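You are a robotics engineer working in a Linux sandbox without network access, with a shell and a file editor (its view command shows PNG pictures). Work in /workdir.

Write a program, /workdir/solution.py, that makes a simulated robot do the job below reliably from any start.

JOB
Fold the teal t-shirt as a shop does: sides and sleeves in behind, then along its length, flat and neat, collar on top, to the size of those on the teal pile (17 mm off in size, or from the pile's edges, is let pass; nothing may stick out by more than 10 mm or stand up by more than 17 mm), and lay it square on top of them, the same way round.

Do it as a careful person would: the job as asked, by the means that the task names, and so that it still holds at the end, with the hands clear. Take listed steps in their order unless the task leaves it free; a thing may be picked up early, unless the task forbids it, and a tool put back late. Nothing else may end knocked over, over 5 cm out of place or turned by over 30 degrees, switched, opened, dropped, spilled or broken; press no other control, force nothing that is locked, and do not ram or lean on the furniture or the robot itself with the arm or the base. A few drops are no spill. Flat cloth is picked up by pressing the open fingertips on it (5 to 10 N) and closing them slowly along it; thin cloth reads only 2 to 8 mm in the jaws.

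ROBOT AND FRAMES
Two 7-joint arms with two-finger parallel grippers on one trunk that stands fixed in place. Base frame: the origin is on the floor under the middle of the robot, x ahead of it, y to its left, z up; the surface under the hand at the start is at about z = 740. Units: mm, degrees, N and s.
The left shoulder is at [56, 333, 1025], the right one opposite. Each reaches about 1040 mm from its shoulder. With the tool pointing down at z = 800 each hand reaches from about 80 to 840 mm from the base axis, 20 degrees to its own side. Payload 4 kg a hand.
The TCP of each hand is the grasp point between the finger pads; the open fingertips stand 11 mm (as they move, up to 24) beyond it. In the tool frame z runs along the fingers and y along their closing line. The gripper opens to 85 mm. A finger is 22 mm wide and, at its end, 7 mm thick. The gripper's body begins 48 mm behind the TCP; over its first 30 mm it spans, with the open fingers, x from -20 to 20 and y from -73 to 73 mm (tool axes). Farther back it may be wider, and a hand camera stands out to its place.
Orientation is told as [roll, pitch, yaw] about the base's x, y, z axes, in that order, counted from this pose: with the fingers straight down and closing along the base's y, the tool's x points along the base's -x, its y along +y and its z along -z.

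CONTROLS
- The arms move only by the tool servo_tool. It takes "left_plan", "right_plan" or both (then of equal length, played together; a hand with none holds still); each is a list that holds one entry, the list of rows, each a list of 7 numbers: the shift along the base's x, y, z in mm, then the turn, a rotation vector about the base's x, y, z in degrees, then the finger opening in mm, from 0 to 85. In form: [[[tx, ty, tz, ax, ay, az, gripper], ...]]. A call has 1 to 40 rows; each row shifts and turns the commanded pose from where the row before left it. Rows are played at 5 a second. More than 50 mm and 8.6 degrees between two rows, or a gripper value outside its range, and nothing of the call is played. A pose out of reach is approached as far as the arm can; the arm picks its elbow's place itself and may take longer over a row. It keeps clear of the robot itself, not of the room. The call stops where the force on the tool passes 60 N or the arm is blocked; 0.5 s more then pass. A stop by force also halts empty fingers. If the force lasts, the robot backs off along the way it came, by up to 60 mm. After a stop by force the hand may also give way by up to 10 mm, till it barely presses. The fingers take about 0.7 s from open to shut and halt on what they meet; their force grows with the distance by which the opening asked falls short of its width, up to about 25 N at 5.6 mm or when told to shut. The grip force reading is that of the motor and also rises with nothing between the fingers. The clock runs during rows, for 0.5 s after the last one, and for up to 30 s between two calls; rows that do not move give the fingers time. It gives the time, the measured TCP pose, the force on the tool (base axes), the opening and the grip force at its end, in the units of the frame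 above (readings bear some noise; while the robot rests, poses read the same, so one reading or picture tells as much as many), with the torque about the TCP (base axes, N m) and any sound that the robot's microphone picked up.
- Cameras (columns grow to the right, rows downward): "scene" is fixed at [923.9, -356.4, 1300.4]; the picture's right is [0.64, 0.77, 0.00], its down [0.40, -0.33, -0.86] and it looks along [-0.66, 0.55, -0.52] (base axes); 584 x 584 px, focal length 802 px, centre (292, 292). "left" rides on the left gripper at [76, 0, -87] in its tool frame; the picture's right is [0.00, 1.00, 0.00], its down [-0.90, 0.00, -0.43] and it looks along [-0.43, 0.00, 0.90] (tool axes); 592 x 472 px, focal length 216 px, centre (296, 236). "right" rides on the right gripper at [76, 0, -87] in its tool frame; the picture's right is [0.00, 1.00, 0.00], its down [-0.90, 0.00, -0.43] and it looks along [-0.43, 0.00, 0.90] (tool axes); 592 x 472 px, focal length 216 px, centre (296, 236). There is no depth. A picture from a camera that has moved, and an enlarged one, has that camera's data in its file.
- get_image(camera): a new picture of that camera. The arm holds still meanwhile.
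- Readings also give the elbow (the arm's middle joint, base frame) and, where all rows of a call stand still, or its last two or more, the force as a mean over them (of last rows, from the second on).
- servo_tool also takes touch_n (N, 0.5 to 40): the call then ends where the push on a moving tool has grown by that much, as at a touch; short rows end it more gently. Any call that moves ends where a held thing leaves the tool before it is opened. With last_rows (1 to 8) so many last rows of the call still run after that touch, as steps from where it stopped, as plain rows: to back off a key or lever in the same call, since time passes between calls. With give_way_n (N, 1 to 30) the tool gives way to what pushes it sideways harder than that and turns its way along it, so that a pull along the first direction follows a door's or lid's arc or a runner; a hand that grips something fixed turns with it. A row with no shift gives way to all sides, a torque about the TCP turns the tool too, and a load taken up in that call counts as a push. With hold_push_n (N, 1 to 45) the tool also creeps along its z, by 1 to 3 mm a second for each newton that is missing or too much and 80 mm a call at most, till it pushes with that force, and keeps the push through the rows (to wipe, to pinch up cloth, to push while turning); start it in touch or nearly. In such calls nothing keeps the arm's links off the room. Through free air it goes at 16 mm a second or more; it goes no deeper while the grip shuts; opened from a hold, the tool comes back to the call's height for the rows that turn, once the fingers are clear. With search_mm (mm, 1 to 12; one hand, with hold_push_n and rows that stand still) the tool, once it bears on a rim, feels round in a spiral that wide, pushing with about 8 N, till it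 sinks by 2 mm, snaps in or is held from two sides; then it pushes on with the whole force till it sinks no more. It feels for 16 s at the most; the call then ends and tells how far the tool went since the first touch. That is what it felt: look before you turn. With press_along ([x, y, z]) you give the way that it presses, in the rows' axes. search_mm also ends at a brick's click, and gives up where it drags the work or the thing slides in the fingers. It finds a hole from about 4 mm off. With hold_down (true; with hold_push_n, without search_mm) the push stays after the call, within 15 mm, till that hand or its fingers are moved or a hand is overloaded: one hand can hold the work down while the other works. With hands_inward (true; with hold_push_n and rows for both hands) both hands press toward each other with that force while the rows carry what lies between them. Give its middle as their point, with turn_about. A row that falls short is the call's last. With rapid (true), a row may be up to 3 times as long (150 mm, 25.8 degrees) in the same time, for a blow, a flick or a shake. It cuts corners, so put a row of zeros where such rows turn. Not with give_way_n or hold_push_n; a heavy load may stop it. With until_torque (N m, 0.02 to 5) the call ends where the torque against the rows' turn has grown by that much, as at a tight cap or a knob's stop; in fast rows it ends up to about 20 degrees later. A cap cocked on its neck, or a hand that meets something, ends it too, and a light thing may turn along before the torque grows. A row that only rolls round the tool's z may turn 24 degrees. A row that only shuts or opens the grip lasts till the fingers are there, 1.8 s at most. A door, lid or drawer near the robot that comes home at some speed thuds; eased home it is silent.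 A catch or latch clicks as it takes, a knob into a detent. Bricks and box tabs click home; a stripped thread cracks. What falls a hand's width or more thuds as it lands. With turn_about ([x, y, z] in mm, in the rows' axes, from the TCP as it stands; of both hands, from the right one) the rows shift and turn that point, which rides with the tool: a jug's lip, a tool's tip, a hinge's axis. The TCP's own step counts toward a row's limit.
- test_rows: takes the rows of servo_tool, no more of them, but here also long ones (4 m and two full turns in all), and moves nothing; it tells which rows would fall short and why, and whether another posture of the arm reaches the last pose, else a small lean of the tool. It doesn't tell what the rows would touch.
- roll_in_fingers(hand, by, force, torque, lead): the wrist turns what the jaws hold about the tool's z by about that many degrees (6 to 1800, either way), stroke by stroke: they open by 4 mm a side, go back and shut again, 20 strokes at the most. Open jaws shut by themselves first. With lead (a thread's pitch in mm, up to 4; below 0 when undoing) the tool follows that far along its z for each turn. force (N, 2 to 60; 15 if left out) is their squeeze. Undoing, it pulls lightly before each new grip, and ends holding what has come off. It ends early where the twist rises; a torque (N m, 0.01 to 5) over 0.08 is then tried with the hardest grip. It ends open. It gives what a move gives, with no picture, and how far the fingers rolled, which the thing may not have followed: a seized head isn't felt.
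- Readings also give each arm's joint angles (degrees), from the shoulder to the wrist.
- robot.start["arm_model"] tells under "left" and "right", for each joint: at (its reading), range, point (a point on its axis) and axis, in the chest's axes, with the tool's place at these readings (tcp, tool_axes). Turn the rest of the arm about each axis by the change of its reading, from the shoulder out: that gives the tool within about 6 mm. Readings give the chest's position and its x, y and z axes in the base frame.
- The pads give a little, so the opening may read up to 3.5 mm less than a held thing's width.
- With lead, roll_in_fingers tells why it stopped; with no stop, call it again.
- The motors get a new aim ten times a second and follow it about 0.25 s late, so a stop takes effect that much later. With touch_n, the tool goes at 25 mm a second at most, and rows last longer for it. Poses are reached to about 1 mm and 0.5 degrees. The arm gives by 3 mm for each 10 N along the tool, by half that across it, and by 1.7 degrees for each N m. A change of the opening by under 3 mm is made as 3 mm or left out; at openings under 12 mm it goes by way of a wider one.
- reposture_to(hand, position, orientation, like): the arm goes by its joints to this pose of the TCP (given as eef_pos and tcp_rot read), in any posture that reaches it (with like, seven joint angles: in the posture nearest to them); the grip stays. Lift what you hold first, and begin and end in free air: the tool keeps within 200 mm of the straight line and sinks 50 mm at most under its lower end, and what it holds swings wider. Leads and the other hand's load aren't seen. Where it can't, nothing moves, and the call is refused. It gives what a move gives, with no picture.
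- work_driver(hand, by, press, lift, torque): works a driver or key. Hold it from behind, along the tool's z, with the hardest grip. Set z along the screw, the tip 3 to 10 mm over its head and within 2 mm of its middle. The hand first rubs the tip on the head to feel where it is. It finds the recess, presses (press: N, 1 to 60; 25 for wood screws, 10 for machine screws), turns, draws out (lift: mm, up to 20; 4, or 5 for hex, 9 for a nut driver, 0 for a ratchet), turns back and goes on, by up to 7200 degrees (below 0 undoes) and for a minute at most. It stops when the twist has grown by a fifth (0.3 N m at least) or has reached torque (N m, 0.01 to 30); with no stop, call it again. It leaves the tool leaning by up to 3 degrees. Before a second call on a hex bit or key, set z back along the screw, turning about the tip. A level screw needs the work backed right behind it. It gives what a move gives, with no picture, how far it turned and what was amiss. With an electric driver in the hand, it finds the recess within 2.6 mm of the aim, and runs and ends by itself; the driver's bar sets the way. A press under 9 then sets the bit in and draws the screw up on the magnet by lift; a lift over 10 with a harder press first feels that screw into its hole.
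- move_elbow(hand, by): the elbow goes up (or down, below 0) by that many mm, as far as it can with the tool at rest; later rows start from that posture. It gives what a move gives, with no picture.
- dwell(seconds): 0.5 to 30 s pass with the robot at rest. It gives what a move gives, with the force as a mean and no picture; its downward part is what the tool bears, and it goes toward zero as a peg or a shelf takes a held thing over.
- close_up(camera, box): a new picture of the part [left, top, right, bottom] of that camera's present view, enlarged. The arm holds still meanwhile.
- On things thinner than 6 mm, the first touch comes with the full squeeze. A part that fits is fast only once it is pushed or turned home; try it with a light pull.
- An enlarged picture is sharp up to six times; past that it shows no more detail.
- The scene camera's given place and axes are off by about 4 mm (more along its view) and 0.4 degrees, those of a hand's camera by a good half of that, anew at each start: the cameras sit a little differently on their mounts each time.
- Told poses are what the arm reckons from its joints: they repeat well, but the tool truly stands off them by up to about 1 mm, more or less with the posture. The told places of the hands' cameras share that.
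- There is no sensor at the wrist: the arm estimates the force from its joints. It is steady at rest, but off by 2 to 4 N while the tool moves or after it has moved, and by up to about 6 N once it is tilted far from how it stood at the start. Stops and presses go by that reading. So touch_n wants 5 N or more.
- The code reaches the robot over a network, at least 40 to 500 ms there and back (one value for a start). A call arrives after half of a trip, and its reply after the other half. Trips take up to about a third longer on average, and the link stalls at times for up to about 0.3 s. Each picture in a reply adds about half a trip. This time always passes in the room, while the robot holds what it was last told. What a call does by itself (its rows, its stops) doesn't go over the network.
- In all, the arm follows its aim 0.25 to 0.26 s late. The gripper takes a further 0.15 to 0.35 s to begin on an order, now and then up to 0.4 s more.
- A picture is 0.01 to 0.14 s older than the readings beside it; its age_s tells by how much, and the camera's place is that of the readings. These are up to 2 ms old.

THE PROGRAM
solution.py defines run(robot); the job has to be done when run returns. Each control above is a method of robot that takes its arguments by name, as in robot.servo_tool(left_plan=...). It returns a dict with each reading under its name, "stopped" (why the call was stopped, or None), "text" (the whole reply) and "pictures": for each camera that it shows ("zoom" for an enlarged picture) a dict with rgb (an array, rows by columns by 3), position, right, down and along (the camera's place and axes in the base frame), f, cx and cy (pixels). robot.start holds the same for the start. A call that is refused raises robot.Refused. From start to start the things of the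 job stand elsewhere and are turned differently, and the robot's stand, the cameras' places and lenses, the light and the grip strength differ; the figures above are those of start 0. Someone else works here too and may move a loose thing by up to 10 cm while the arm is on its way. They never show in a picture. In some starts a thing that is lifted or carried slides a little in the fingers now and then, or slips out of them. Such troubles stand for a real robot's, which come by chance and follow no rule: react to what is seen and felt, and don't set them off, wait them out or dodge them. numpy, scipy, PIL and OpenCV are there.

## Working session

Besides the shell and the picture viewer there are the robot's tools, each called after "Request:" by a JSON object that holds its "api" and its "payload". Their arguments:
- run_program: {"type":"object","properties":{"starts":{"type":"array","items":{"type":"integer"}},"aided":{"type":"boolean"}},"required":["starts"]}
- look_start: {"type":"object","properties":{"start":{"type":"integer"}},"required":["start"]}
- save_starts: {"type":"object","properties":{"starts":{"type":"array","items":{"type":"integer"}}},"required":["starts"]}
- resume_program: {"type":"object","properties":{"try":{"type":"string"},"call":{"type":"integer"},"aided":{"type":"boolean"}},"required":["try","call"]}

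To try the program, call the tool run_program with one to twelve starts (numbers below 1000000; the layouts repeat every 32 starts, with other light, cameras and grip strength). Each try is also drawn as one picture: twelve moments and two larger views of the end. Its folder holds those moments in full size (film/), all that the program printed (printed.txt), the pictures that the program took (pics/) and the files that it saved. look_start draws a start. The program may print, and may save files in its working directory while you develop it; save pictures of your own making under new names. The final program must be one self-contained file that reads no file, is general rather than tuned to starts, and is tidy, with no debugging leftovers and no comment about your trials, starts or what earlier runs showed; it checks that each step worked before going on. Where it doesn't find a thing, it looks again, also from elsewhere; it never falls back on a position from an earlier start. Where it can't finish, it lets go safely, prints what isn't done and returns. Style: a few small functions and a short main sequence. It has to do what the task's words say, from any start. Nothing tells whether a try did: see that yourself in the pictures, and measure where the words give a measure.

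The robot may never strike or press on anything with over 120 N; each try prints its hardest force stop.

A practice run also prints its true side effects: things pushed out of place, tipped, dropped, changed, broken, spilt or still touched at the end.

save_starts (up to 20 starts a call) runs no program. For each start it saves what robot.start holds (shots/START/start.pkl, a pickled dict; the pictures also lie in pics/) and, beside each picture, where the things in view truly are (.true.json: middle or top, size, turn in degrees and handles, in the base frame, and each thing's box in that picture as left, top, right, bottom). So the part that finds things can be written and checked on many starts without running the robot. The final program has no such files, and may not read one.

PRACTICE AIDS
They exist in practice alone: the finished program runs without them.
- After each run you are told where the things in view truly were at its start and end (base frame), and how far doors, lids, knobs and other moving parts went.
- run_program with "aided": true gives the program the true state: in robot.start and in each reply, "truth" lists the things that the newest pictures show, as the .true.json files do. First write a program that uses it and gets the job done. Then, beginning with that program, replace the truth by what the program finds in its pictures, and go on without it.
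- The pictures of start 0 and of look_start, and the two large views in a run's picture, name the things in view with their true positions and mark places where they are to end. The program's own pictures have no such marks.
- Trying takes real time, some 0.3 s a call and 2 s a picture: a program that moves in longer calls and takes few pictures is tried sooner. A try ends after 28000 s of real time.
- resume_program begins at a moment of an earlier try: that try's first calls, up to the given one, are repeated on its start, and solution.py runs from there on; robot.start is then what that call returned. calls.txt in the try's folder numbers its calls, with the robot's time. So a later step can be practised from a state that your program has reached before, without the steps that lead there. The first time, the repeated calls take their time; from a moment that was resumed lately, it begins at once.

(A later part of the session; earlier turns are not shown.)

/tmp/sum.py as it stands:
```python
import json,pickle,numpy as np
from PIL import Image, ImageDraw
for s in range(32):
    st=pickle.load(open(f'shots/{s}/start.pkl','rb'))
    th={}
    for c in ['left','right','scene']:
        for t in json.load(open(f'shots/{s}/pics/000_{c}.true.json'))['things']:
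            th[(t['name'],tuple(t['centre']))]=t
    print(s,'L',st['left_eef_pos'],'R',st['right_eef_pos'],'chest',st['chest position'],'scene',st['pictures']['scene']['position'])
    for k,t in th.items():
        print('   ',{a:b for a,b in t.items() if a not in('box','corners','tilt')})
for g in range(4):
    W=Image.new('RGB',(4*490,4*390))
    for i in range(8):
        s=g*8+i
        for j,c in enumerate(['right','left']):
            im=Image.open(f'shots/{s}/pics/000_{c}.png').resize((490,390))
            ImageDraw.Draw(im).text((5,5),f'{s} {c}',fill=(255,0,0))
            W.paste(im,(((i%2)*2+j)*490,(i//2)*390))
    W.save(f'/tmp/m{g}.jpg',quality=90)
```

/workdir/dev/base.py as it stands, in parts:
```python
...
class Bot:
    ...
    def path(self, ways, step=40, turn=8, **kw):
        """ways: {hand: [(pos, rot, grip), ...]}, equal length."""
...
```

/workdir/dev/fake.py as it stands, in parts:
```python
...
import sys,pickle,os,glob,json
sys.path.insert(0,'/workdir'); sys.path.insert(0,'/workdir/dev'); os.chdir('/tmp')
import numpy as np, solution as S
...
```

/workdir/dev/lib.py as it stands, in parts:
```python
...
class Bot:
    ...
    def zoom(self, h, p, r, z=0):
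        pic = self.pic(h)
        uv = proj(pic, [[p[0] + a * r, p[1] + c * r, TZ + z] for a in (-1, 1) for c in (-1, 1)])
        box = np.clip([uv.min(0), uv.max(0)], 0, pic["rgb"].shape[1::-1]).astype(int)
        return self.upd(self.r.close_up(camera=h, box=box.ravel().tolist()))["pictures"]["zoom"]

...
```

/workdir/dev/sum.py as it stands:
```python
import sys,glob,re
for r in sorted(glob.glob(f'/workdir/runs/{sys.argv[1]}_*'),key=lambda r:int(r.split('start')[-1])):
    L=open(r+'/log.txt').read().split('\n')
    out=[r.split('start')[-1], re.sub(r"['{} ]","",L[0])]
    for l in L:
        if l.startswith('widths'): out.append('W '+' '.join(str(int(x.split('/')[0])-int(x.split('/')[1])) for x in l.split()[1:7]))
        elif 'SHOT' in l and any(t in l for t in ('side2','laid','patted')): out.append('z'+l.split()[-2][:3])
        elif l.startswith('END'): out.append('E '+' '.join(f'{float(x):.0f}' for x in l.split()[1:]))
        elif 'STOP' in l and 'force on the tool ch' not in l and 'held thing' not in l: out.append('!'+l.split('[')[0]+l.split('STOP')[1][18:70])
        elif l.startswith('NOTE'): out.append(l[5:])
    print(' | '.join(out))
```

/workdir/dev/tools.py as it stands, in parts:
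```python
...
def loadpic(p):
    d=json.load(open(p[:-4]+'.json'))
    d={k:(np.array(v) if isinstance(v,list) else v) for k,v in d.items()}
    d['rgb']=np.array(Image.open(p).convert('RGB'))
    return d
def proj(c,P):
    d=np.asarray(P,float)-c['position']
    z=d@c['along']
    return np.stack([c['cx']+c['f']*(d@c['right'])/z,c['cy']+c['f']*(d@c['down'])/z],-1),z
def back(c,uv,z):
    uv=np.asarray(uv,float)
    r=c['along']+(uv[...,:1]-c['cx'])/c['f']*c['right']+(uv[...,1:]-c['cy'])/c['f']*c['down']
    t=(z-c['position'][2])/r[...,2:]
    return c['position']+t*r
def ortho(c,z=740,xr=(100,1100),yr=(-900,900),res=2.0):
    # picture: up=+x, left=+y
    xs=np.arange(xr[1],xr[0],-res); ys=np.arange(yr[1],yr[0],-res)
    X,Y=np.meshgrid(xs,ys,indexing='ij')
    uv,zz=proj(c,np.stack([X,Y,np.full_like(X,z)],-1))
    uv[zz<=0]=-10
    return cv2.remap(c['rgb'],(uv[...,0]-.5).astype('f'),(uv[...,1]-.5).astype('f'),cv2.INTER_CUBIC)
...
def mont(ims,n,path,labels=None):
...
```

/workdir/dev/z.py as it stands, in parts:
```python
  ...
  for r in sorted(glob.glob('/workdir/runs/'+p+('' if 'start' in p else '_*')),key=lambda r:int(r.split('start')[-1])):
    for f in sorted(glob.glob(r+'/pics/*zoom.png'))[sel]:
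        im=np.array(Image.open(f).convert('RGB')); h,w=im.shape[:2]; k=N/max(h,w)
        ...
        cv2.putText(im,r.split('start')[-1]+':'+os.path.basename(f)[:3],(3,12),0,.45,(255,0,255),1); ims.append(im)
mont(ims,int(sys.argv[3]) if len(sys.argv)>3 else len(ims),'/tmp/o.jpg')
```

Request:
{"api": "run_program", "payload": {"starts": [0,2,4,7,9,13,15,19,22,25,26,28], "aided": true}}

```text
start 0: the program ran to its end; ended at 222 s after 108 calls; force stops 0; side effects: none; picture: runs/023_start0/film.png
truly, at the start (base frame, mm): teal t-shirt middle [637.0, 127.0, 764.0], its own corners (two of the hem, then the upper outer ends) [[630.0, 157.0, 741.0], [618.0, 135.0, 741.0], [659.0, 77.0, 741.0], [557.0, 145.0, 747.0]], the middle of its top edge [698.0, 126.0, 750.0], 23% lying open; folded teal t-shirt middle [614.0, -264.0, 792.0], turned -116.0 degrees; folded teal t-shirt middle [619.0, -258.0, 771.0], turned -115.0 degrees; folded teal t-shirt middle [611.0, -261.0, 750.0], turned -118.0 degrees
truly, at the end (base frame, mm): teal t-shirt middle [596.0, -256.0, 814.0], its own corners (two of the hem, then the upper outer ends) [[689.0, -256.0, 811.0], [645.0, -325.0, 813.0], [556.0, -317.0, 811.0], [600.0, -180.0, 812.0]], the middle of its top edge [704.0, -314.0, 805.0], 31% lying open; folded teal t-shirt middle [617.0, -264.0, 792.0], turned -117.0 degrees; folded teal t-shirt middle [621.0, -258.0, 771.0], turned -116.0 degrees; folded teal t-shirt middle [613.0, -261.0, 750.0], turned -118.0 degrees

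start 2: the program ran to its end; ended at 224 s after 108 calls; force stops 0; side effects: none; picture: runs/023_start2/film.png
truly, at the start (base frame, mm): teal t-shirt middle [536.0, 100.0, 764.0], its own corners (two of the hem, then the upper outer ends) [[535.0, 131.0, 741.0], [519.0, 111.0, 741.0], [550.0, 48.0, 741.0], [460.0, 131.0, 747.0]], the middle of its top edge [596.0, 89.0, 750.0], 23% lying open; folded teal t-shirt middle [489.0, -298.0, 792.0], turned -80.0 degrees; folded teal t-shirt middle [495.0, -287.0, 771.0], turned -79.0 degrees; folded teal t-shirt middle [491.0, -294.0, 750.0], turned -81.0 degrees
truly, at the end (base frame, mm): teal t-shirt middle [475.0, -300.0, 813.0], its own corners (two of the hem, then the upper outer ends) [[546.0, -228.0, 808.0], [562.0, -324.0, 814.0], [473.0, -404.0, 783.0], [426.0, -195.0, 792.0]], the middle of its top edge [600.0, -273.0, 804.0], 34% lying open; folded teal t-shirt middle [491.0, -297.0, 792.0], turned -80.0 degrees; folded teal t-shirt middle [495.0, -287.0, 771.0], turned -79.0 degrees; folded teal t-shirt middle [491.0, -294.0, 750.0], turned -81.0 degrees

start 4: the program ran to its end; ended at 216 s after 108 calls; force stops 0; side effects: none; picture: runs/023_start4/film.png
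truly, at the start (base frame, mm): teal t-shirt middle [407.0, 77.0, 764.0], its own corners (two of the hem, then the upper outer ends) [[395.0, 106.0, 741.0], [386.0, 82.0, 741.0], [436.0, 32.0, 741.0], [324.0, 82.0, 747.0]], the middle of its top edge [467.0, 86.0, 750.0], 24% lying open; folded teal t-shirt middle [464.0, -221.0, 792.0], turned -67.0 degrees; folded teal t-shirt middle [467.0, -219.0, 771.0], turned -65.0 degrees; folded teal t-shirt middle [465.0, -224.0, 750.0], turned -68.0 degrees
truly, at the end (base frame, mm): teal t-shirt middle [453.0, -225.0, 813.0], its own corners (two of the hem, then the upper outer ends) [[518.0, -139.0, 813.0], [546.0, -222.0, 811.0], [475.0, -307.0, 812.0], [393.0, -144.0, 804.0]], the middle of its top edge [562.0, -180.0, 804.0], 31% lying open; folded teal t-shirt middle [471.0, -226.0, 792.0], turned -67.0 degrees; folded teal t-shirt middle [473.0, -225.0, 771.0], turned -66.0 degrees; folded teal t-shirt middle [470.0, -231.0, 750.0], turned -69.0 degrees

start 7: the program ran to its end; ended at 230 s after 108 calls; force stops 0; side effects: none; picture: runs/023_start7/film.png
truly, at the start (base frame, mm): teal t-shirt middle [618.0, 137.0, 764.0], its own corners (two of the hem, then the upper outer ends) [[610.0, 167.0, 741.0], [598.0, 145.0, 741.0], [641.0, 89.0, 741.0], [536.0, 152.0, 747.0]], the middle of its top edge [678.0, 138.0, 750.0], 23% lying open; folded teal t-shirt middle [566.0, -316.0, 792.0], turned -106.0 degrees; folded teal t-shirt middle [571.0, -317.0, 771.0], turned -105.0 degrees; folded teal t-shirt middle [564.0, -319.0, 750.0], turned -108.0 degrees
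truly, at the end (base frame, mm): teal t-shirt middle [559.0, -321.0, 813.0], its own corners (two of the hem, then the upper outer ends) [[668.0, -269.0, 810.0], [632.0, -394.0, 814.0], [524.0, -414.0, 800.0], [578.0, -228.0, 816.0]], the middle of its top edge [665.0, -357.0, 805.0], 32% lying open; folded teal t-shirt middle [568.0, -315.0, 792.0], turned -106.0 degrees; folded teal t-shirt middle [573.0, -316.0, 771.0], turned -105.0 degrees; folded teal t-shirt middle [565.0, -319.0, 750.0], turned -108.0 degrees

start 9: the program ran to its end; ended at 213 s after 105 calls; force stops 0; side effects: none; picture: runs/023_start9/film.png
truly, at the start (base frame, mm): teal t-shirt middle [480.0, 50.0, 764.0], its own corners (two of the hem, then the upper outer ends) [[476.0, 80.0, 741.0], [462.0, 59.0, 741.0], [499.0, -1.0, 741.0], [401.0, 73.0, 747.0]], the middle of its top edge [541.0, 44.0, 750.0], 23% lying open; folded teal t-shirt middle [544.0, -399.0, 792.0], turned -85.0 degrees; folded teal t-shirt middle [551.0, -389.0, 771.0], turned -83.0 degrees; folded teal t-shirt middle [547.0, -398.0, 750.0], turned -86.0 degrees
truly, at the end (base frame, mm): teal t-shirt middle [437.0, -405.0, 784.0], its own corners (two of the hem, then the upper outer ends) [[391.0, -282.0, 752.0], [391.0, -331.0, 753.0], [505.0, -492.0, 777.0], [454.0, -308.0, 769.0]], the middle of its top edge [557.0, -439.0, 804.0], 32% lying open; folded teal t-shirt middle [545.0, -399.0, 792.0], turned -84.0 degrees; folded teal t-shirt middle [552.0, -389.0, 771.0], turned -83.0 degrees; folded teal t-shirt middle [547.0, -398.0, 750.0], turned -86.0 degrees

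start 13: the program ran to its end; ended at 254 s after 108 calls; force stops 0; side effects: none; picture: runs/023_start13/film.png
truly, at the start (base frame, mm): teal t-shirt middle [537.0, -34.0, 764.0], its own corners (two of the hem, then the upper outer ends) [[531.0, -4.0, 741.0], [518.0, -26.0, 741.0], [559.0, -84.0, 741.0], [457.0, -15.0, 747.0]], the middle of its top edge [598.0, -36.0, 750.0], 23% lying open; folded teal t-shirt middle [498.0, -289.0, 792.0], turned -89.0 degrees; folded teal t-shirt middle [505.0, -283.0, 771.0], turned -88.0 degrees; folded teal t-shirt middle [498.0, -291.0, 750.0], turned -91.0 degrees
truly, at the end (base frame, mm): teal t-shirt middle [494.0, -278.0, 812.0], its own corners (two of the hem, then the upper outer ends) [[586.0, -234.0, 813.0], [564.0, -368.0, 808.0], [498.0, -359.0, 812.0], [465.0, -209.0, 809.0]], the middle of its top edge [615.0, -259.0, 804.0], 33% lying open; folded teal t-shirt middle [514.0, -299.0, 792.0], turned -90.0 degrees; folded teal t-shirt middle [516.0, -293.0, 771.0], turned -89.0 degrees; folded teal t-shirt middle [508.0, -302.0, 750.0], turned -92.0 degrees

start 15: the program ran to its end; ended at 238 s after 107 calls; force stops 0; side effects: none; picture: runs/023_start15/film.png
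truly, at the start (base frame, mm): teal t-shirt middle [556.0, 79.0, 764.0], its own corners (two of the hem, then the upper outer ends) [[561.0, 109.0, 741.0], [541.0, 93.0, 741.0], [557.0, 24.0, 741.0], [488.0, 126.0, 747.0]], the middle of its top edge [611.0, 54.0, 750.0], 23% lying open; folded teal t-shirt middle [575.0, -151.0, 792.0], turned -104.0 degrees; folded teal t-shirt middle [581.0, -153.0, 771.0], turned -103.0 degrees; folded teal t-shirt middle [574.0, -156.0, 750.0], turned -106.0 degrees
truly, at the end (base frame, mm): teal t-shirt middle [560.0, -157.0, 813.0], its own corners (two of the hem, then the upper outer ends) [[652.0, -139.0, 809.0], [634.0, -206.0, 810.0], [536.0, -246.0, 808.0], [559.0, -53.0, 801.0]], the middle of its top edge [680.0, -179.0, 804.0], 30% lying open; folded teal t-shirt middle [578.0, -150.0, 792.0], turned -104.0 degrees; folded teal t-shirt middle [581.0, -153.0, 771.0], turned -103.0 degrees; folded teal t-shirt middle [574.0, -156.0, 750.0], turned -106.0 degrees

start 19: the program ran to its end; ended at 236 s after 108 calls; force stops 0; side effects: none; picture: runs/023_start19/film.png
truly, at the start (base frame, mm): teal t-shirt middle [655.0, 86.0, 764.0], its own corners (two of the hem, then the upper outer ends) [[660.0, 116.0, 741.0], [640.0, 100.0, 741.0], [656.0, 31.0, 741.0], [588.0, 133.0, 747.0]], the middle of its top edge [710.0, 61.0, 750.0], 23% lying open; folded teal t-shirt middle [683.0, -206.0, 792.0], turned -77.0 degrees; folded teal t-shirt middle [689.0, -196.0, 771.0], turned -76.0 degrees; folded teal t-shirt middle [685.0, -203.0, 750.0], turned -79.0 degrees
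truly, at the end (base frame, mm): teal t-shirt middle [661.0, -216.0, 802.0], its own corners (two of the hem, then the upper outer ends) [[582.0, -267.0, 755.0], [749.0, -225.0, 807.0], [736.0, -298.0, 815.0], [603.0, -135.0, 741.0]], the middle of its top edge [788.0, -161.0, 804.0], 37% lying open; folded teal t-shirt middle [690.0, -214.0, 792.0], turned -77.0 degrees; folded teal t-shirt middle [695.0, -205.0, 771.0], turned -76.0 degrees; folded teal t-shirt middle [691.0, -210.0, 750.0], turned -79.0 degrees

start 22: the program ran to its end; ended at 149 s after 52 calls; force stops 0; side effects: none; picture: runs/023_start22/film.png
truly, at the start (base frame, mm): teal t-shirt middle [482.0, -40.0, 764.0], its own corners (two of the hem, then the upper outer ends) [[470.0, -11.0, 741.0], [461.0, -35.0, 741.0], [511.0, -85.0, 741.0], [399.0, -35.0, 747.0]], the middle of its top edge [542.0, -32.0, 750.0], 23% lying open; folded teal t-shirt middle [618.0, -333.0, 792.0], turned -94.0 degrees; folded teal t-shirt middle [624.0, -331.0, 771.0], turned -93.0 degrees; folded teal t-shirt middle [618.0, -338.0, 750.0], turned -96.0 degrees
truly, at the end (base frame, mm): teal t-shirt middle [589.0, 67.0, 750.0], its own corners (two of the hem, then the upper outer ends) [[737.0, -103.0, 742.0], [484.0, -24.0, 744.0], [363.0, 178.0, 756.0], [744.0, 93.0, 768.0]], the middle of its top edge [587.0, 74.0, 746.0], 51% lying open; folded teal t-shirt middle [634.0, -334.0, 792.0], turned -100.0 degrees; folded teal t-shirt middle [626.0, -330.0, 771.0], turned -94.0 degrees; folded teal t-shirt middle [617.0, -340.0, 750.0], turned -96.0 degrees
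EXC Trouble('the grips are too close together')

start 25: the program ran to its end; ended at 222 s after 108 calls; force stops 0; side effects: none; picture: runs/023_start25/film.png
truly, at the start (base frame, mm): teal t-shirt middle [492.0, 0.0, 764.0], its own corners (two of the hem, then the upper outer ends) [[482.0, 29.0, 741.0], [472.0, 5.0, 741.0], [521.0, -46.0, 741.0], [410.0, 6.0, 747.0]], the middle of its top edge [553.0, 8.0, 750.0], 23% lying open; folded teal t-shirt middle [574.0, -372.0, 792.0], turned -114.0 degrees; folded teal t-shirt middle [579.0, -367.0, 771.0], turned -113.0 degrees; folded teal t-shirt middle [571.0, -369.0, 750.0], turned -116.0 degrees
truly, at the end (base frame, mm): teal t-shirt middle [543.0, -375.0, 811.0], its own corners (two of the hem, then the upper outer ends) [[413.0, -409.0, 742.0], [616.0, -433.0, 806.0], [533.0, -457.0, 820.0], [548.0, -259.0, 776.0]], the middle of its top edge [682.0, -400.0, 804.0], 35% lying open; folded teal t-shirt middle [574.0, -371.0, 792.0], turned -114.0 degrees; folded teal t-shirt middle [579.0, -367.0, 771.0], turned -113.0 degrees; folded teal t-shirt middle [571.0, -369.0, 750.0], turned -116.0 degrees

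start 26: the program ran to its end; ended at 230 s after 108 calls; force stops 0; side effects: none; picture: runs/023_start26/film.png
truly, at the start (base frame, mm): teal t-shirt middle [626.0, 41.0, 764.0], its own corners (two of the hem, then the upper outer ends) [[629.0, 71.0, 741.0], [610.0, 54.0, 741.0], [631.0, -13.0, 741.0], [555.0, 83.0, 747.0]], the middle of its top edge [683.0, 20.0, 750.0], 24% lying open; folded teal t-shirt middle [719.0, -265.0, 792.0], turned -67.0 degrees; folded teal t-shirt middle [722.0, -262.0, 771.0], turned -66.0 degrees; folded teal t-shirt middle [720.0, -268.0, 750.0], turned -69.0 degrees
truly, at the end (base frame, mm): teal t-shirt middle [706.0, -270.0, 814.0], its own corners (two of the hem, then the upper outer ends) [[761.0, -189.0, 814.0], [787.0, -268.0, 812.0], [731.0, -335.0, 815.0], [651.0, -179.0, 786.0]], the middle of its top edge [821.0, -224.0, 806.0], 32% lying open; folded teal t-shirt middle [720.0, -265.0, 792.0], turned -67.0 degrees; folded teal t-shirt middle [722.0, -262.0, 771.0], turned -66.0 degrees; folded teal t-shirt middle [720.0, -268.0, 750.0], turned -69.0 degrees

start 28: the program ran to its end; ended at 253 s after 108 calls; force stops 0; side effects: none; picture: runs/023_start28/film.png
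truly, at the start (base frame, mm): teal t-shirt middle [559.0, 70.0, 764.0], its own corners (two of the hem, then the upper outer ends) [[546.0, 97.0, 741.0], [539.0, 73.0, 741.0], [592.0, 26.0, 741.0], [477.0, 69.0, 747.0]], the middle of its top edge [618.0, 82.0, 750.0], 23% lying open; folded teal t-shirt middle [609.0, -181.0, 792.0], turned -123.0 degrees; folded teal t-shirt middle [614.0, -176.0, 771.0], turned -122.0 degrees; folded teal t-shirt middle [606.0, -179.0, 750.0], turned -125.0 degrees
truly, at the end (base frame, mm): teal t-shirt middle [614.0, -178.0, 809.0], its own corners (two of the hem, then the upper outer ends) [[714.0, -174.0, 816.0], [640.0, -274.0, 813.0], [593.0, -274.0, 760.0], [650.0, -87.0, 811.0]], the middle of its top edge [720.0, -234.0, 804.0], 34% lying open; folded teal t-shirt middle [626.0, -167.0, 792.0], turned -123.0 degrees; folded teal t-shirt middle [620.0, -168.0, 771.0], turned -122.0 degrees; folded teal t-shirt middle [611.0, -172.0, 750.0], turned -124.0 degrees
```

```bash
cd /workdir; sed -i "s/'side2','laid','patted'/'side2','packet','laid','patted'/" dev/sum.py; python3 dev/sum.py 023; cat > dev/y.py <<'P'
# y.py <try> <tags> [size] [starts]: SHOT pictures with these tags; one column per start, one row per tag ("hang" etc: the n-th scene zoom as s0, s1)
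import sys; sys.path.insert(0,'/workdir/dev')
from tools import *
runs=sorted(glob.glob('/workdir/runs/'+sys.argv[1]+'_*'),key=lambda r:int(r.split('start')[-1]))
if len(sys.argv)>4: runs=[r for r in runs if r.split('start')[-1] in sys.argv[4].split(',')]
N=int(sys.argv[3]); tags=sys.argv[2].split(','); W=int(os.environ.get('W',6))
GEO=dict(packet=(758,140),laid=(818,140),patted=(815,140))
cols=[]
for r in runs:
    zs=sorted(glob.glob(r+'/pics/*zoom.png')); meta=[json.load(open(f[:-4]+'.json')) for f in zs]
    sc=json.load(open(r+'/pics/000_scene.json'))['position'] if os.path.exists(r+'/pics/000_scene.json') else [0,0,0]
    scenes=[f for f,m in zip(zs,meta) if np.allclose(m['position'],sc,atol=1)]
    hands=[f for f,m in zip(zs,meta) if f not in scenes and m['position'][2]>1000]
    names=[l.split()[2] for l in open(r+'/log.txt') if 'SHOT' in l]
    by=dict(zip(names[::-1],hands[::-1])); by.update({f's{i}':f for i,f in enumerate(scenes)})
    col=[]
    for t in tags:
        im=np.zeros((N,N,3),'uint8')
        if t in by:
            c=loadpic(by[t]); h,w=c['rgb'].shape[:2]; im=c['rgb']
            if by[t] not in scenes:
                Z,R=GEO.get(t.rstrip('0123456789'),(745,250)); m=back(c,[w/2,h/2],Z)
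                im=ortho(c,Z,(m[0]-R,m[0]+R),(m[1]-R,m[1]+R),R/N)[:2*N,:2*N]
            im=cv2.resize((255*(im/255.)**.75).astype('uint8'),(N,N),interpolation=cv2.INTER_AREA)
        cv2.putText(im,r.split('start')[-1],(3,N-5),0,.45,(255,0,255),1); col.append(im)
    cols.append(col)
B=np.zeros((N,N,3),'uint8'); W=min(W,len(cols)); out=[]
for i in range(0,len(cols),W):
    for k in range(len(tags)): out+=[c[k] for c in cols[i:i+W]]+[B]*(W-len(cols[i:i+W]))
mont(out,W,'/tmp/o.jpg')
P
python3 dev/y.py 023 packet,s0,patted 230
```

```text
0 | sw:None,cl:20,hem:38,cuff:36,H:70,wipe1:0,bite2:40,sweep:0.6,lean:16,wipe2:0 | z782 | W 183 181 175 176 180 183 | z780 | P 228x187 | half 75.8 |  | z838 | E -119 112 -107 102 | z833 | E -123 110 -104 100
2 | sw:0,cl:20,hem:32,cuff:32,H:90,wipe1:15,bite2:45,sweep:0.6,lean:16,wipe2:15 | z792 | W 188 180 172 177 179 178 | z787 | P 227x200 | half 74.8 |  | z845 | E -117 120 -110 114 | z841 | E -118 120 -111 113
4 | sw:20,cl:20,hem:38,cuff:36,H:110,wipe1:0,bite2:40,sweep:0,lean:16,wipe2:15 | z774 | W 179 176 174 179 183 182 | z786 | P 225x185 | half 76.7 |  | z843 | E -112 111 -102 111 | z834 | E -116 112 -102 107
7 | sw:None,cl:45,hem:38,cuff:36,H:90,wipe1:15,bite2:45,sweep:0,lean:16,wipe2:0 | z777 | W 184 184 182 185 188 183 | z784 | P 215x196 | half 79.6 |  | z847 | E -105 116 -114 114 | z837 | E -107 116 -125 102
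9 | sw:0,cl:45,hem:32,cuff:32,H:110,wipe1:0,bite2:34,sweep:1,lean:16,wipe2:15 | z771 | W 186 183 177 181 186 183 | z779 | P 235x198 | half 88.9 | !76 (right hand): the arm was blocked (upper a |  | z846 | E -200 103 -142 127 | z835 | E -200 103 -134 127
13 | sw:20,cl:45,hem:38,cuff:36,H:70,wipe1:15,bite2:45,sweep:0.6,lean:22,wipe2:0 | z778 | W 183 178 174 182 189 189 | z778 | P 225x202 | half 80.5 |  | z844 | E -110 115 -107 120 | z832 | E -110 125 -108 112
15 | sw:None,cl:20,hem:32,cuff:32,H:110,wipe1:0,bite2:50,sweep:0.3,lean:12,wipe2:15 | z786 | W 175 177 171 177 182 183 | z777 | P 227x191 | half 62.4 |  | z844 | E -114 117 -107 102 | z832 | E -117 117 -109 96
19 | sw:0,cl:20,hem:38,cuff:36,H:70,wipe1:15,bite2:35,sweep:0.6,lean:22,wipe2:0 | z778 | W 186 189 185 187 194 194 | z786 | P 228x196 | half 85.5 |  | z863 | E -130 114 -138 109 | z845 | E -132 120 -118 104
22 | sw:20,cl:20,hem:32,cuff:32,H:90,wipe1:0,bite2:50,sweep:0.3,lean:20,wipe2:15 | z787 | W 72 166 211 232 227 212
25 | sw:None,cl:45,hem:32,cuff:32,H:70,wipe1:15,bite2:35,sweep:0,lean:12,wipe2:0 | z779 | W 186 187 182 182 187 184 | z779 | P 231x190 | half 84.3 | !77 (right hand): the arm was blocked (upper a | redo stopped in row 11 (right hand): the arm was blocked (upper a |  | z854 | E -129 120 -124 101 | z845 | E -129 120 -117 103
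26 | sw:0,cl:45,hem:38,cuff:36,H:90,wipe1:0,bite2:40,sweep:0.3,lean:20,wipe2:15 | z779 | W 184 171 169 180 187 185 | z778 | P 230x190 | half 76.1 |  | z841 | E -117 117 -108 102 | z833 | E -120 117 -104 108
28 | sw:20,cl:45,hem:32,cuff:32,H:110,wipe1:15,bite2:45,sweep:0.6,lean:12,wipe2:0 | z782 | W 176 173 169 180 190 191 | z786 | P 222x200 | half 82.6 |  | z848 | E -107 124 -129 121 | z841 | E -106 129 -103 126
```

View /tmp/o.jpg

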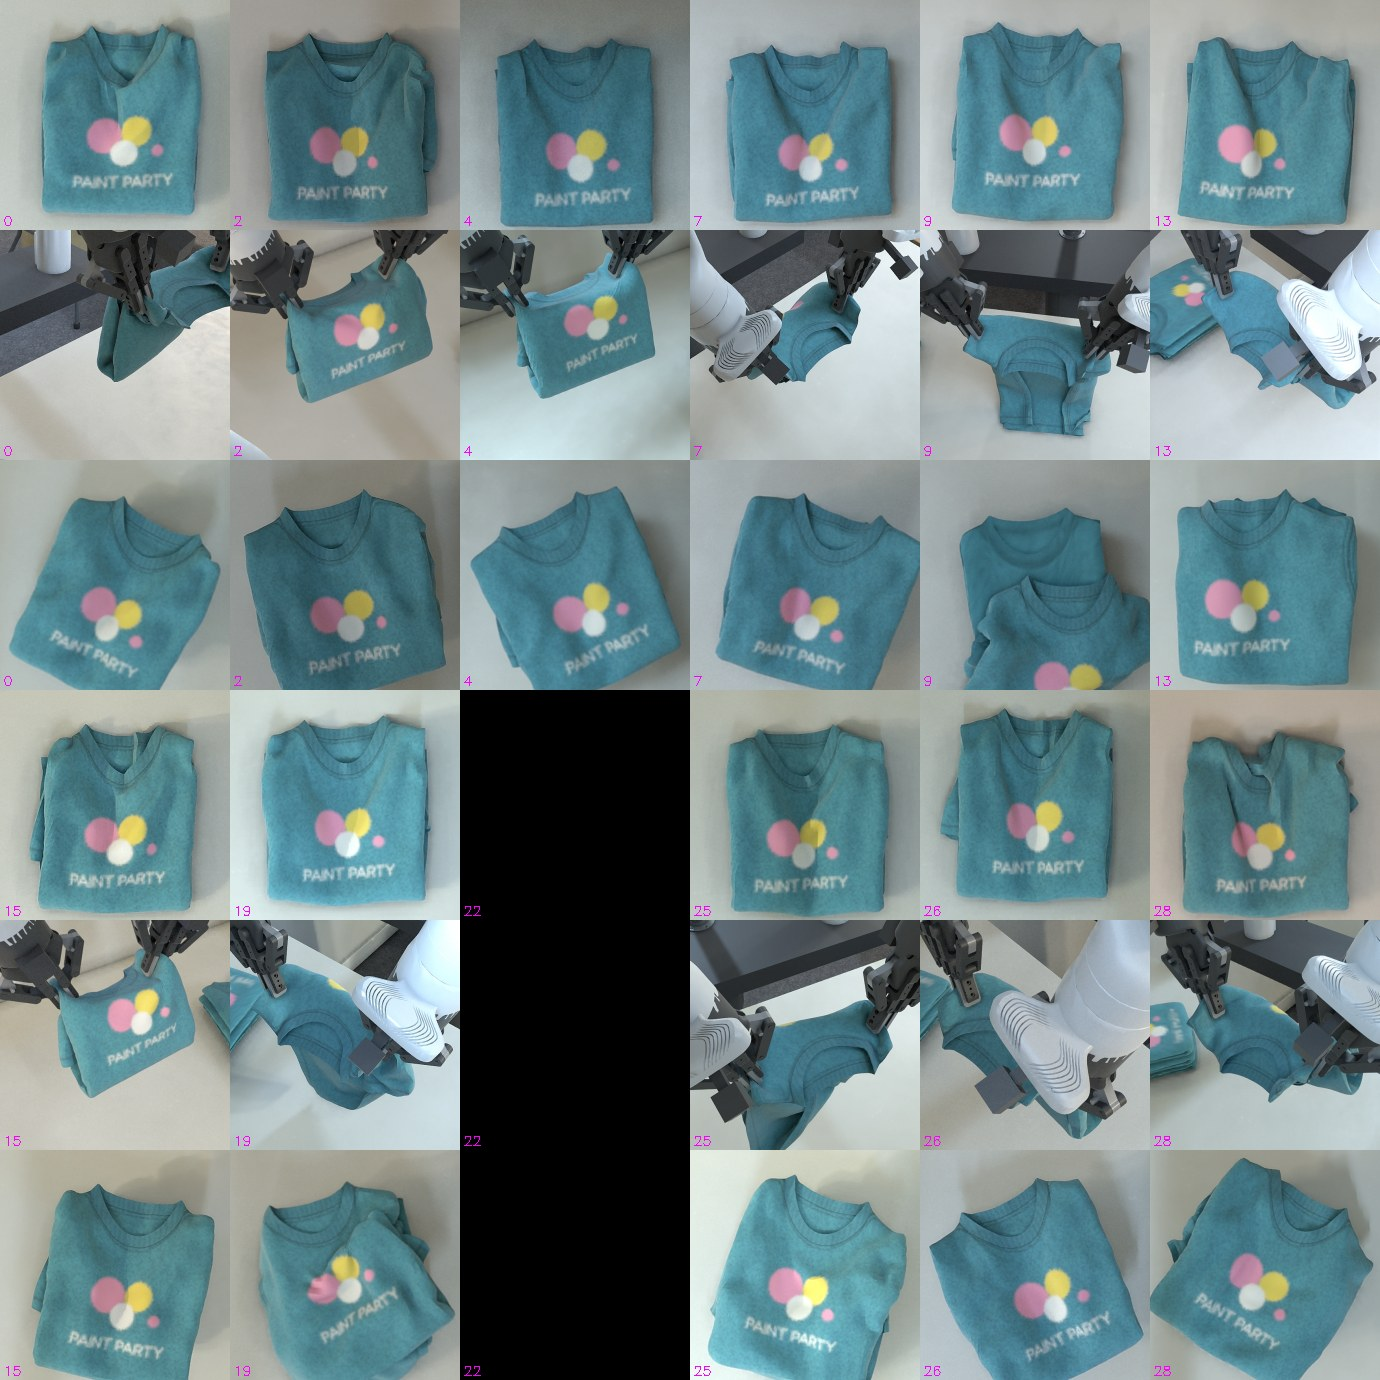

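```bash
cd /workdir; cat > dev/tips.py <<'P'
import sys,glob,re,numpy as np
for r in sorted(glob.glob(f'/workdir/runs/{sys.argv[1]}_*'),key=lambda r:int(r.split('start')[-1])):
    out=[r.split('start')[-1]]
    for l in open(r+'/log.txt'):
        if 'SHOT' in l and '[[' in l:
            tag=l.split()[2]
            if tag in ('lay1','side1','patted'): continue
            P=np.array(eval(l[l.index('[['):l.index(']]')+2])); c=P[:,0]+1j*P[:,1]
            hem=(c[0]+c[1])/2; tips=(c[2]+c[3])/2
            ax=(hem-c[4]) if tag in('lay2','side2','lay3') else (c[4]-tips)
            if tag in('packet','laid'):
                ax=ax0 if tag=='packet' else pile
            else: ax0=ax
            q=(c-c[4])/(ax/abs(ax))
            out.append(f"{tag} tips {q[3].real:.0f},{q[3].imag:.0f} {q[2].real:.0f},{q[2].imag:.0f}"+(f" hem {q[0].real:.0f},{q[0].imag:.0f} {q[1].real:.0f},{q[1].imag:.0f}" if tag in('packet','laid') else ''))
        if l.startswith('pile'): pile=np.exp(1j*np.radians(float(l.split()[2])))
    print(' | '.join(out))
P
python3 dev/tips.py 023; W=4 python3 dev/y.py 023 lay1,lay2,side2 260 22,0,4,13;  grep -n "STOP\|NOTE" runs/023_start{9,25}/log.txt | grep -v "held thing\|force on" | cut -c1-260; sed -n 2,30p runs/023_start22/log.txt | cut -c1-150
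```

```text
0 | lay2 tips 118,168 120,-155 | side2 tips 104,60 106,-35 | packet tips -147,79 -126,-48 hem -34,54 -37,-20 | laid tips -152,74 -129,-72 hem -38,45 -47,-36
2 | lay2 tips 113,181 139,-148 | side2 tips 100,47 122,-60 | packet tips -150,97 -153,-101 hem -36,56 -39,-36 | laid tips -151,107 -146,-104 hem -45,55 -46,-42
4 | lay2 tips 137,154 111,-162 | side2 tips 117,66 106,-23 | packet tips -136,83 -130,-60 hem -15,53 -28,-29 | laid tips -136,103 -128,-81 hem -20,57 -30,-31
7 | lay2 tips 112,156 119,-138 | side2 tips 95,42 107,-61 | packet tips -110,87 -117,-85 hem -11,67 -15,-44 | laid tips -116,104 -119,-95 hem -19,86 -21,-46
9 | lay2 tips 122,159 114,-146 | side2 tips 116,47 111,-64 | packet tips -143,97 -106,-97 hem -38,52 -47,-39 | laid tips -86,150 -50,-48 hem -145,176 -150,127
13 | lay2 tips 132,175 122,-175 | side2 tips 124,48 121,-59 | packet tips -148,37 -97,-98 hem -20,24 -24,-101 | laid tips -142,48 -108,-102 hem -23,22 -41,-111
15 | lay2 tips 120,159 122,-149 | side2 tips 112,52 114,-47 | packet tips -144,111 -128,-74 hem -32,50 -29,-25 | laid tips -145,94 -124,-98 hem -37,35 -39,-38
19 | lay2 tips 125,167 111,-169 | side2 tips 110,52 90,-64 | packet tips -102,97 -119,-98 hem -31,57 -28,-49 | laid tips -155,95 -87,-122 hem -220,-21 -45,-53
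22 | lay2 tips -123,139 -84,-238 | side2 tips 8,158 -140,-203
25 | lay2 tips 120,147 118,-154 | side2 tips 116,42 113,-68 | packet tips -168,57 -117,-101 hem -27,26 -37,-62 | laid tips -178,80 -112,-111 hem -243,-113 -46,-55
26 | lay2 tips 119,170 123,-166 | side2 tips 108,52 121,-36 | packet tips -131,122 -123,-58 hem -33,56 -42,-26 | laid tips -132,109 -125,-67 hem -38,57 -46,-25
28 | lay2 tips 120,183 112,-147 | side2 tips 108,42 105,-61 | packet tips -115,68 -59,-118 hem -9,36 -20,-66 | laid tips -132,79 -73,-136 hem -33,42 -42,-77
runs/023_start9/log.txt:64:NOTE P 235x198
runs/023_start9/log.txt:72:NOTE half 88.9
runs/023_start9/log.txt:75:76[172|1908] L 480,-317,154,7,t24 F1,-2,0 g4.8/23 e114 R 502,-493,162,7,t13 F0,1,-0 g4.8/23 e-625 STOP stopped in row 14 (right hand): the arm was blocked (upper a
runs/023_start9/log.txt:77:NOTE
runs/023_start25/log.txt:64:NOTE P 231x190
runs/023_start25/log.txt:72:NOTE half 84.3
runs/023_start25/log.txt:76:77[176|1971] L 666,-300,88,-23,t42 F3,-0,2 g40.0/0 e182 R 586,-478,83,-23,t22 F1,-1,1 g39.6/0 e-686 STOP stopped in row 11 (right hand): the arm was blocked (upper a
runs/023_start25/log.txt:77:NOTE redo stopped in row 11 (right hand): the arm was blocked (upper a
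runs/023_start25/log.txt:79:NOTE
1[9|11] L 380,250,440,-0,t6 F-0,-0,2 g85.1/0 e336 
2[18|23] R 380,-250,440,0,t6 F-1,-2,-0 g85.1/0 e-336 
5[21|32] L 400,333,380,0,t9 F-1,-0,1 g85.1/0 e335 R 535,-330,320,-1,t9 F-0,-0,0 g85.1/0 e-343 
pile 617,-332 -3.9 1.1
work 322,6
7[25|39] L 395,-38,310,-1,t9 F-1,-0,1 g85.1/0 e233 R 400,-333,380,0,t9 F-0,-1,0 g85.1/0 e-334 
9[30|68] L 565,-61,26,-98,t24 F0,-1,1 g30.4/0 e305 R 476,-129,26,26,t24 F-3,0,1 g30.4/0 e-224 
10[33|147] L 565,-62,7,-98,t24 F-0,-0,7 g30.4/1 e303 R 476,-129,2,26,t24 F-3,-2,6 g30.4/0 e-208 
11[40|408] L 565,-63,6,-98,t24 F-2,-0,7 g4.5/11 e302 R 477,-127,2,26,t24 F-3,0,7 g4.5/33 e-210 
12[40|454] L 564,-62,13,-97,t24 F-0,-1,-0 g3.8/10 e303 R 477,-130,11,26,t24 F-2,0,1 g4.5/33 e-217 
13[43|531] L 564,-61,315,-97,t24 F-1,-0,-1 g3.8/9 e287 R 476,-129,311,26,t24 F-3,1,1 g4.5/33 e-330 
14[46|620] L 564,102,449,-19,t25 F-2,-0,2 g0.0/26 e326 R 560,-98,450,17,t25 F-2,1,0 g4.5/33 e-302 STOP stopped in row 10 (left hand): the held thing l
15[52|730] L 567,242,449,-19,t25 F-1,0,2 g0.0/27 e361 R 557,-238,449,17,t26 F-3,0,-0 g4.5/33 e-338 
16[56|813] L 425,239,5,-19,t18 F-1,-1,3 g0.0/27 e299 R 417,-230,6,17,t14 F0,-1,2 g3.8/32 e-290 
17[60|858] L 416,244,115,-19,t18 F-0,-1,1 g30.1/0 e357 R 409,-234,116,17,t14 F-2,-0,-0 g30.1/0 e-320 
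18[62|863] L 486,3,430,-1,t9 F0,0,2 g85.1/0 e227 R 400,-333,379,0,t9 F-1,-0,-1 g85.1/0 e-335 
  SHOT 20 lay1 face False [[735, -262, 745], [644, -231, 804], [470, -281, 746], [727, -130, 741], [618, -179, 763]] 809.0 0.3
21[66|878] L 748,-123,22,-1,t29 F-1,-2,1 g35.8/0 e113 R 752,-255,21,-1,t11 F-1,0,-2 g36.5/0 e-312 
22[69|924] L 749,-123,-0,-1,t29 F-1,0,5 g36.5/0 e109 R 752,-255,-1,-1,t11 F-1,-1,7 g36.8/1 e-311 
23[72|996] L 749,-125,2,-1,t29 F-1,-1,7 g4.5/33 e110 R 753,-254,1,-1,t12 F-1,0,7 g2.6/32 e-312 
24[73|1029] L 749,-123,8,-1,t29 F-1,-0,2 g4.5/32 e111 R 752,-255,8,-1,t11 F-1,-1,-0 g2.6/33 e-311 
25[76|1116] L 748,-123,256,-1,t29 F-1,-0,0 g4.5/32 e96 R 751,-256,265,-1,t11 F-1,-0,-1 g2.6/33 e-312  left hand out of reach, approached as far as the
26[79|1197] L 563,54,450,-1,t26 F-1,-0,2 g4.5/33 e286 R 561,-49,450,-1,t25 F-2,-0,-0 g2.6/33 e-260 
27[85|1278] L 564,166,451,-1,t25 F-2,-3,1 g4.5/33 e327 R 560,-162,450,-1,t25 F-4,2,0 g2.6/33 e-307 STOP stopped in row 24 (left hand): the force on th
28[90|1362] L 750,159,4,-1,t33 F-2,-4,0 g4.5/33 e385 R 743,-159,8,-1,t33 F-6,4,3 g2.6/33 e-348 
29[92|1396] L 741,177,115,-1,t33 F-1,-1,-0 g30.4/0 e386 R 734,-178,115,-1,t33 F-2,1,1 g30.4/0 e-351 
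30[95|1401] L 488,4,429,-1,t9 F-1,-0,1 g85.1/0 e207 R 400,-333,380,0,t9 F-0,-0,-0 g85.1/0 e-337 
  SHOT 32 lay2 face False [[756, -125, 742], [534, -208, 742], [364, 64, 759], [729, 166, 741], [613, 21, 756]] 773.0 0.7
shirt 371,28 -1.5
```

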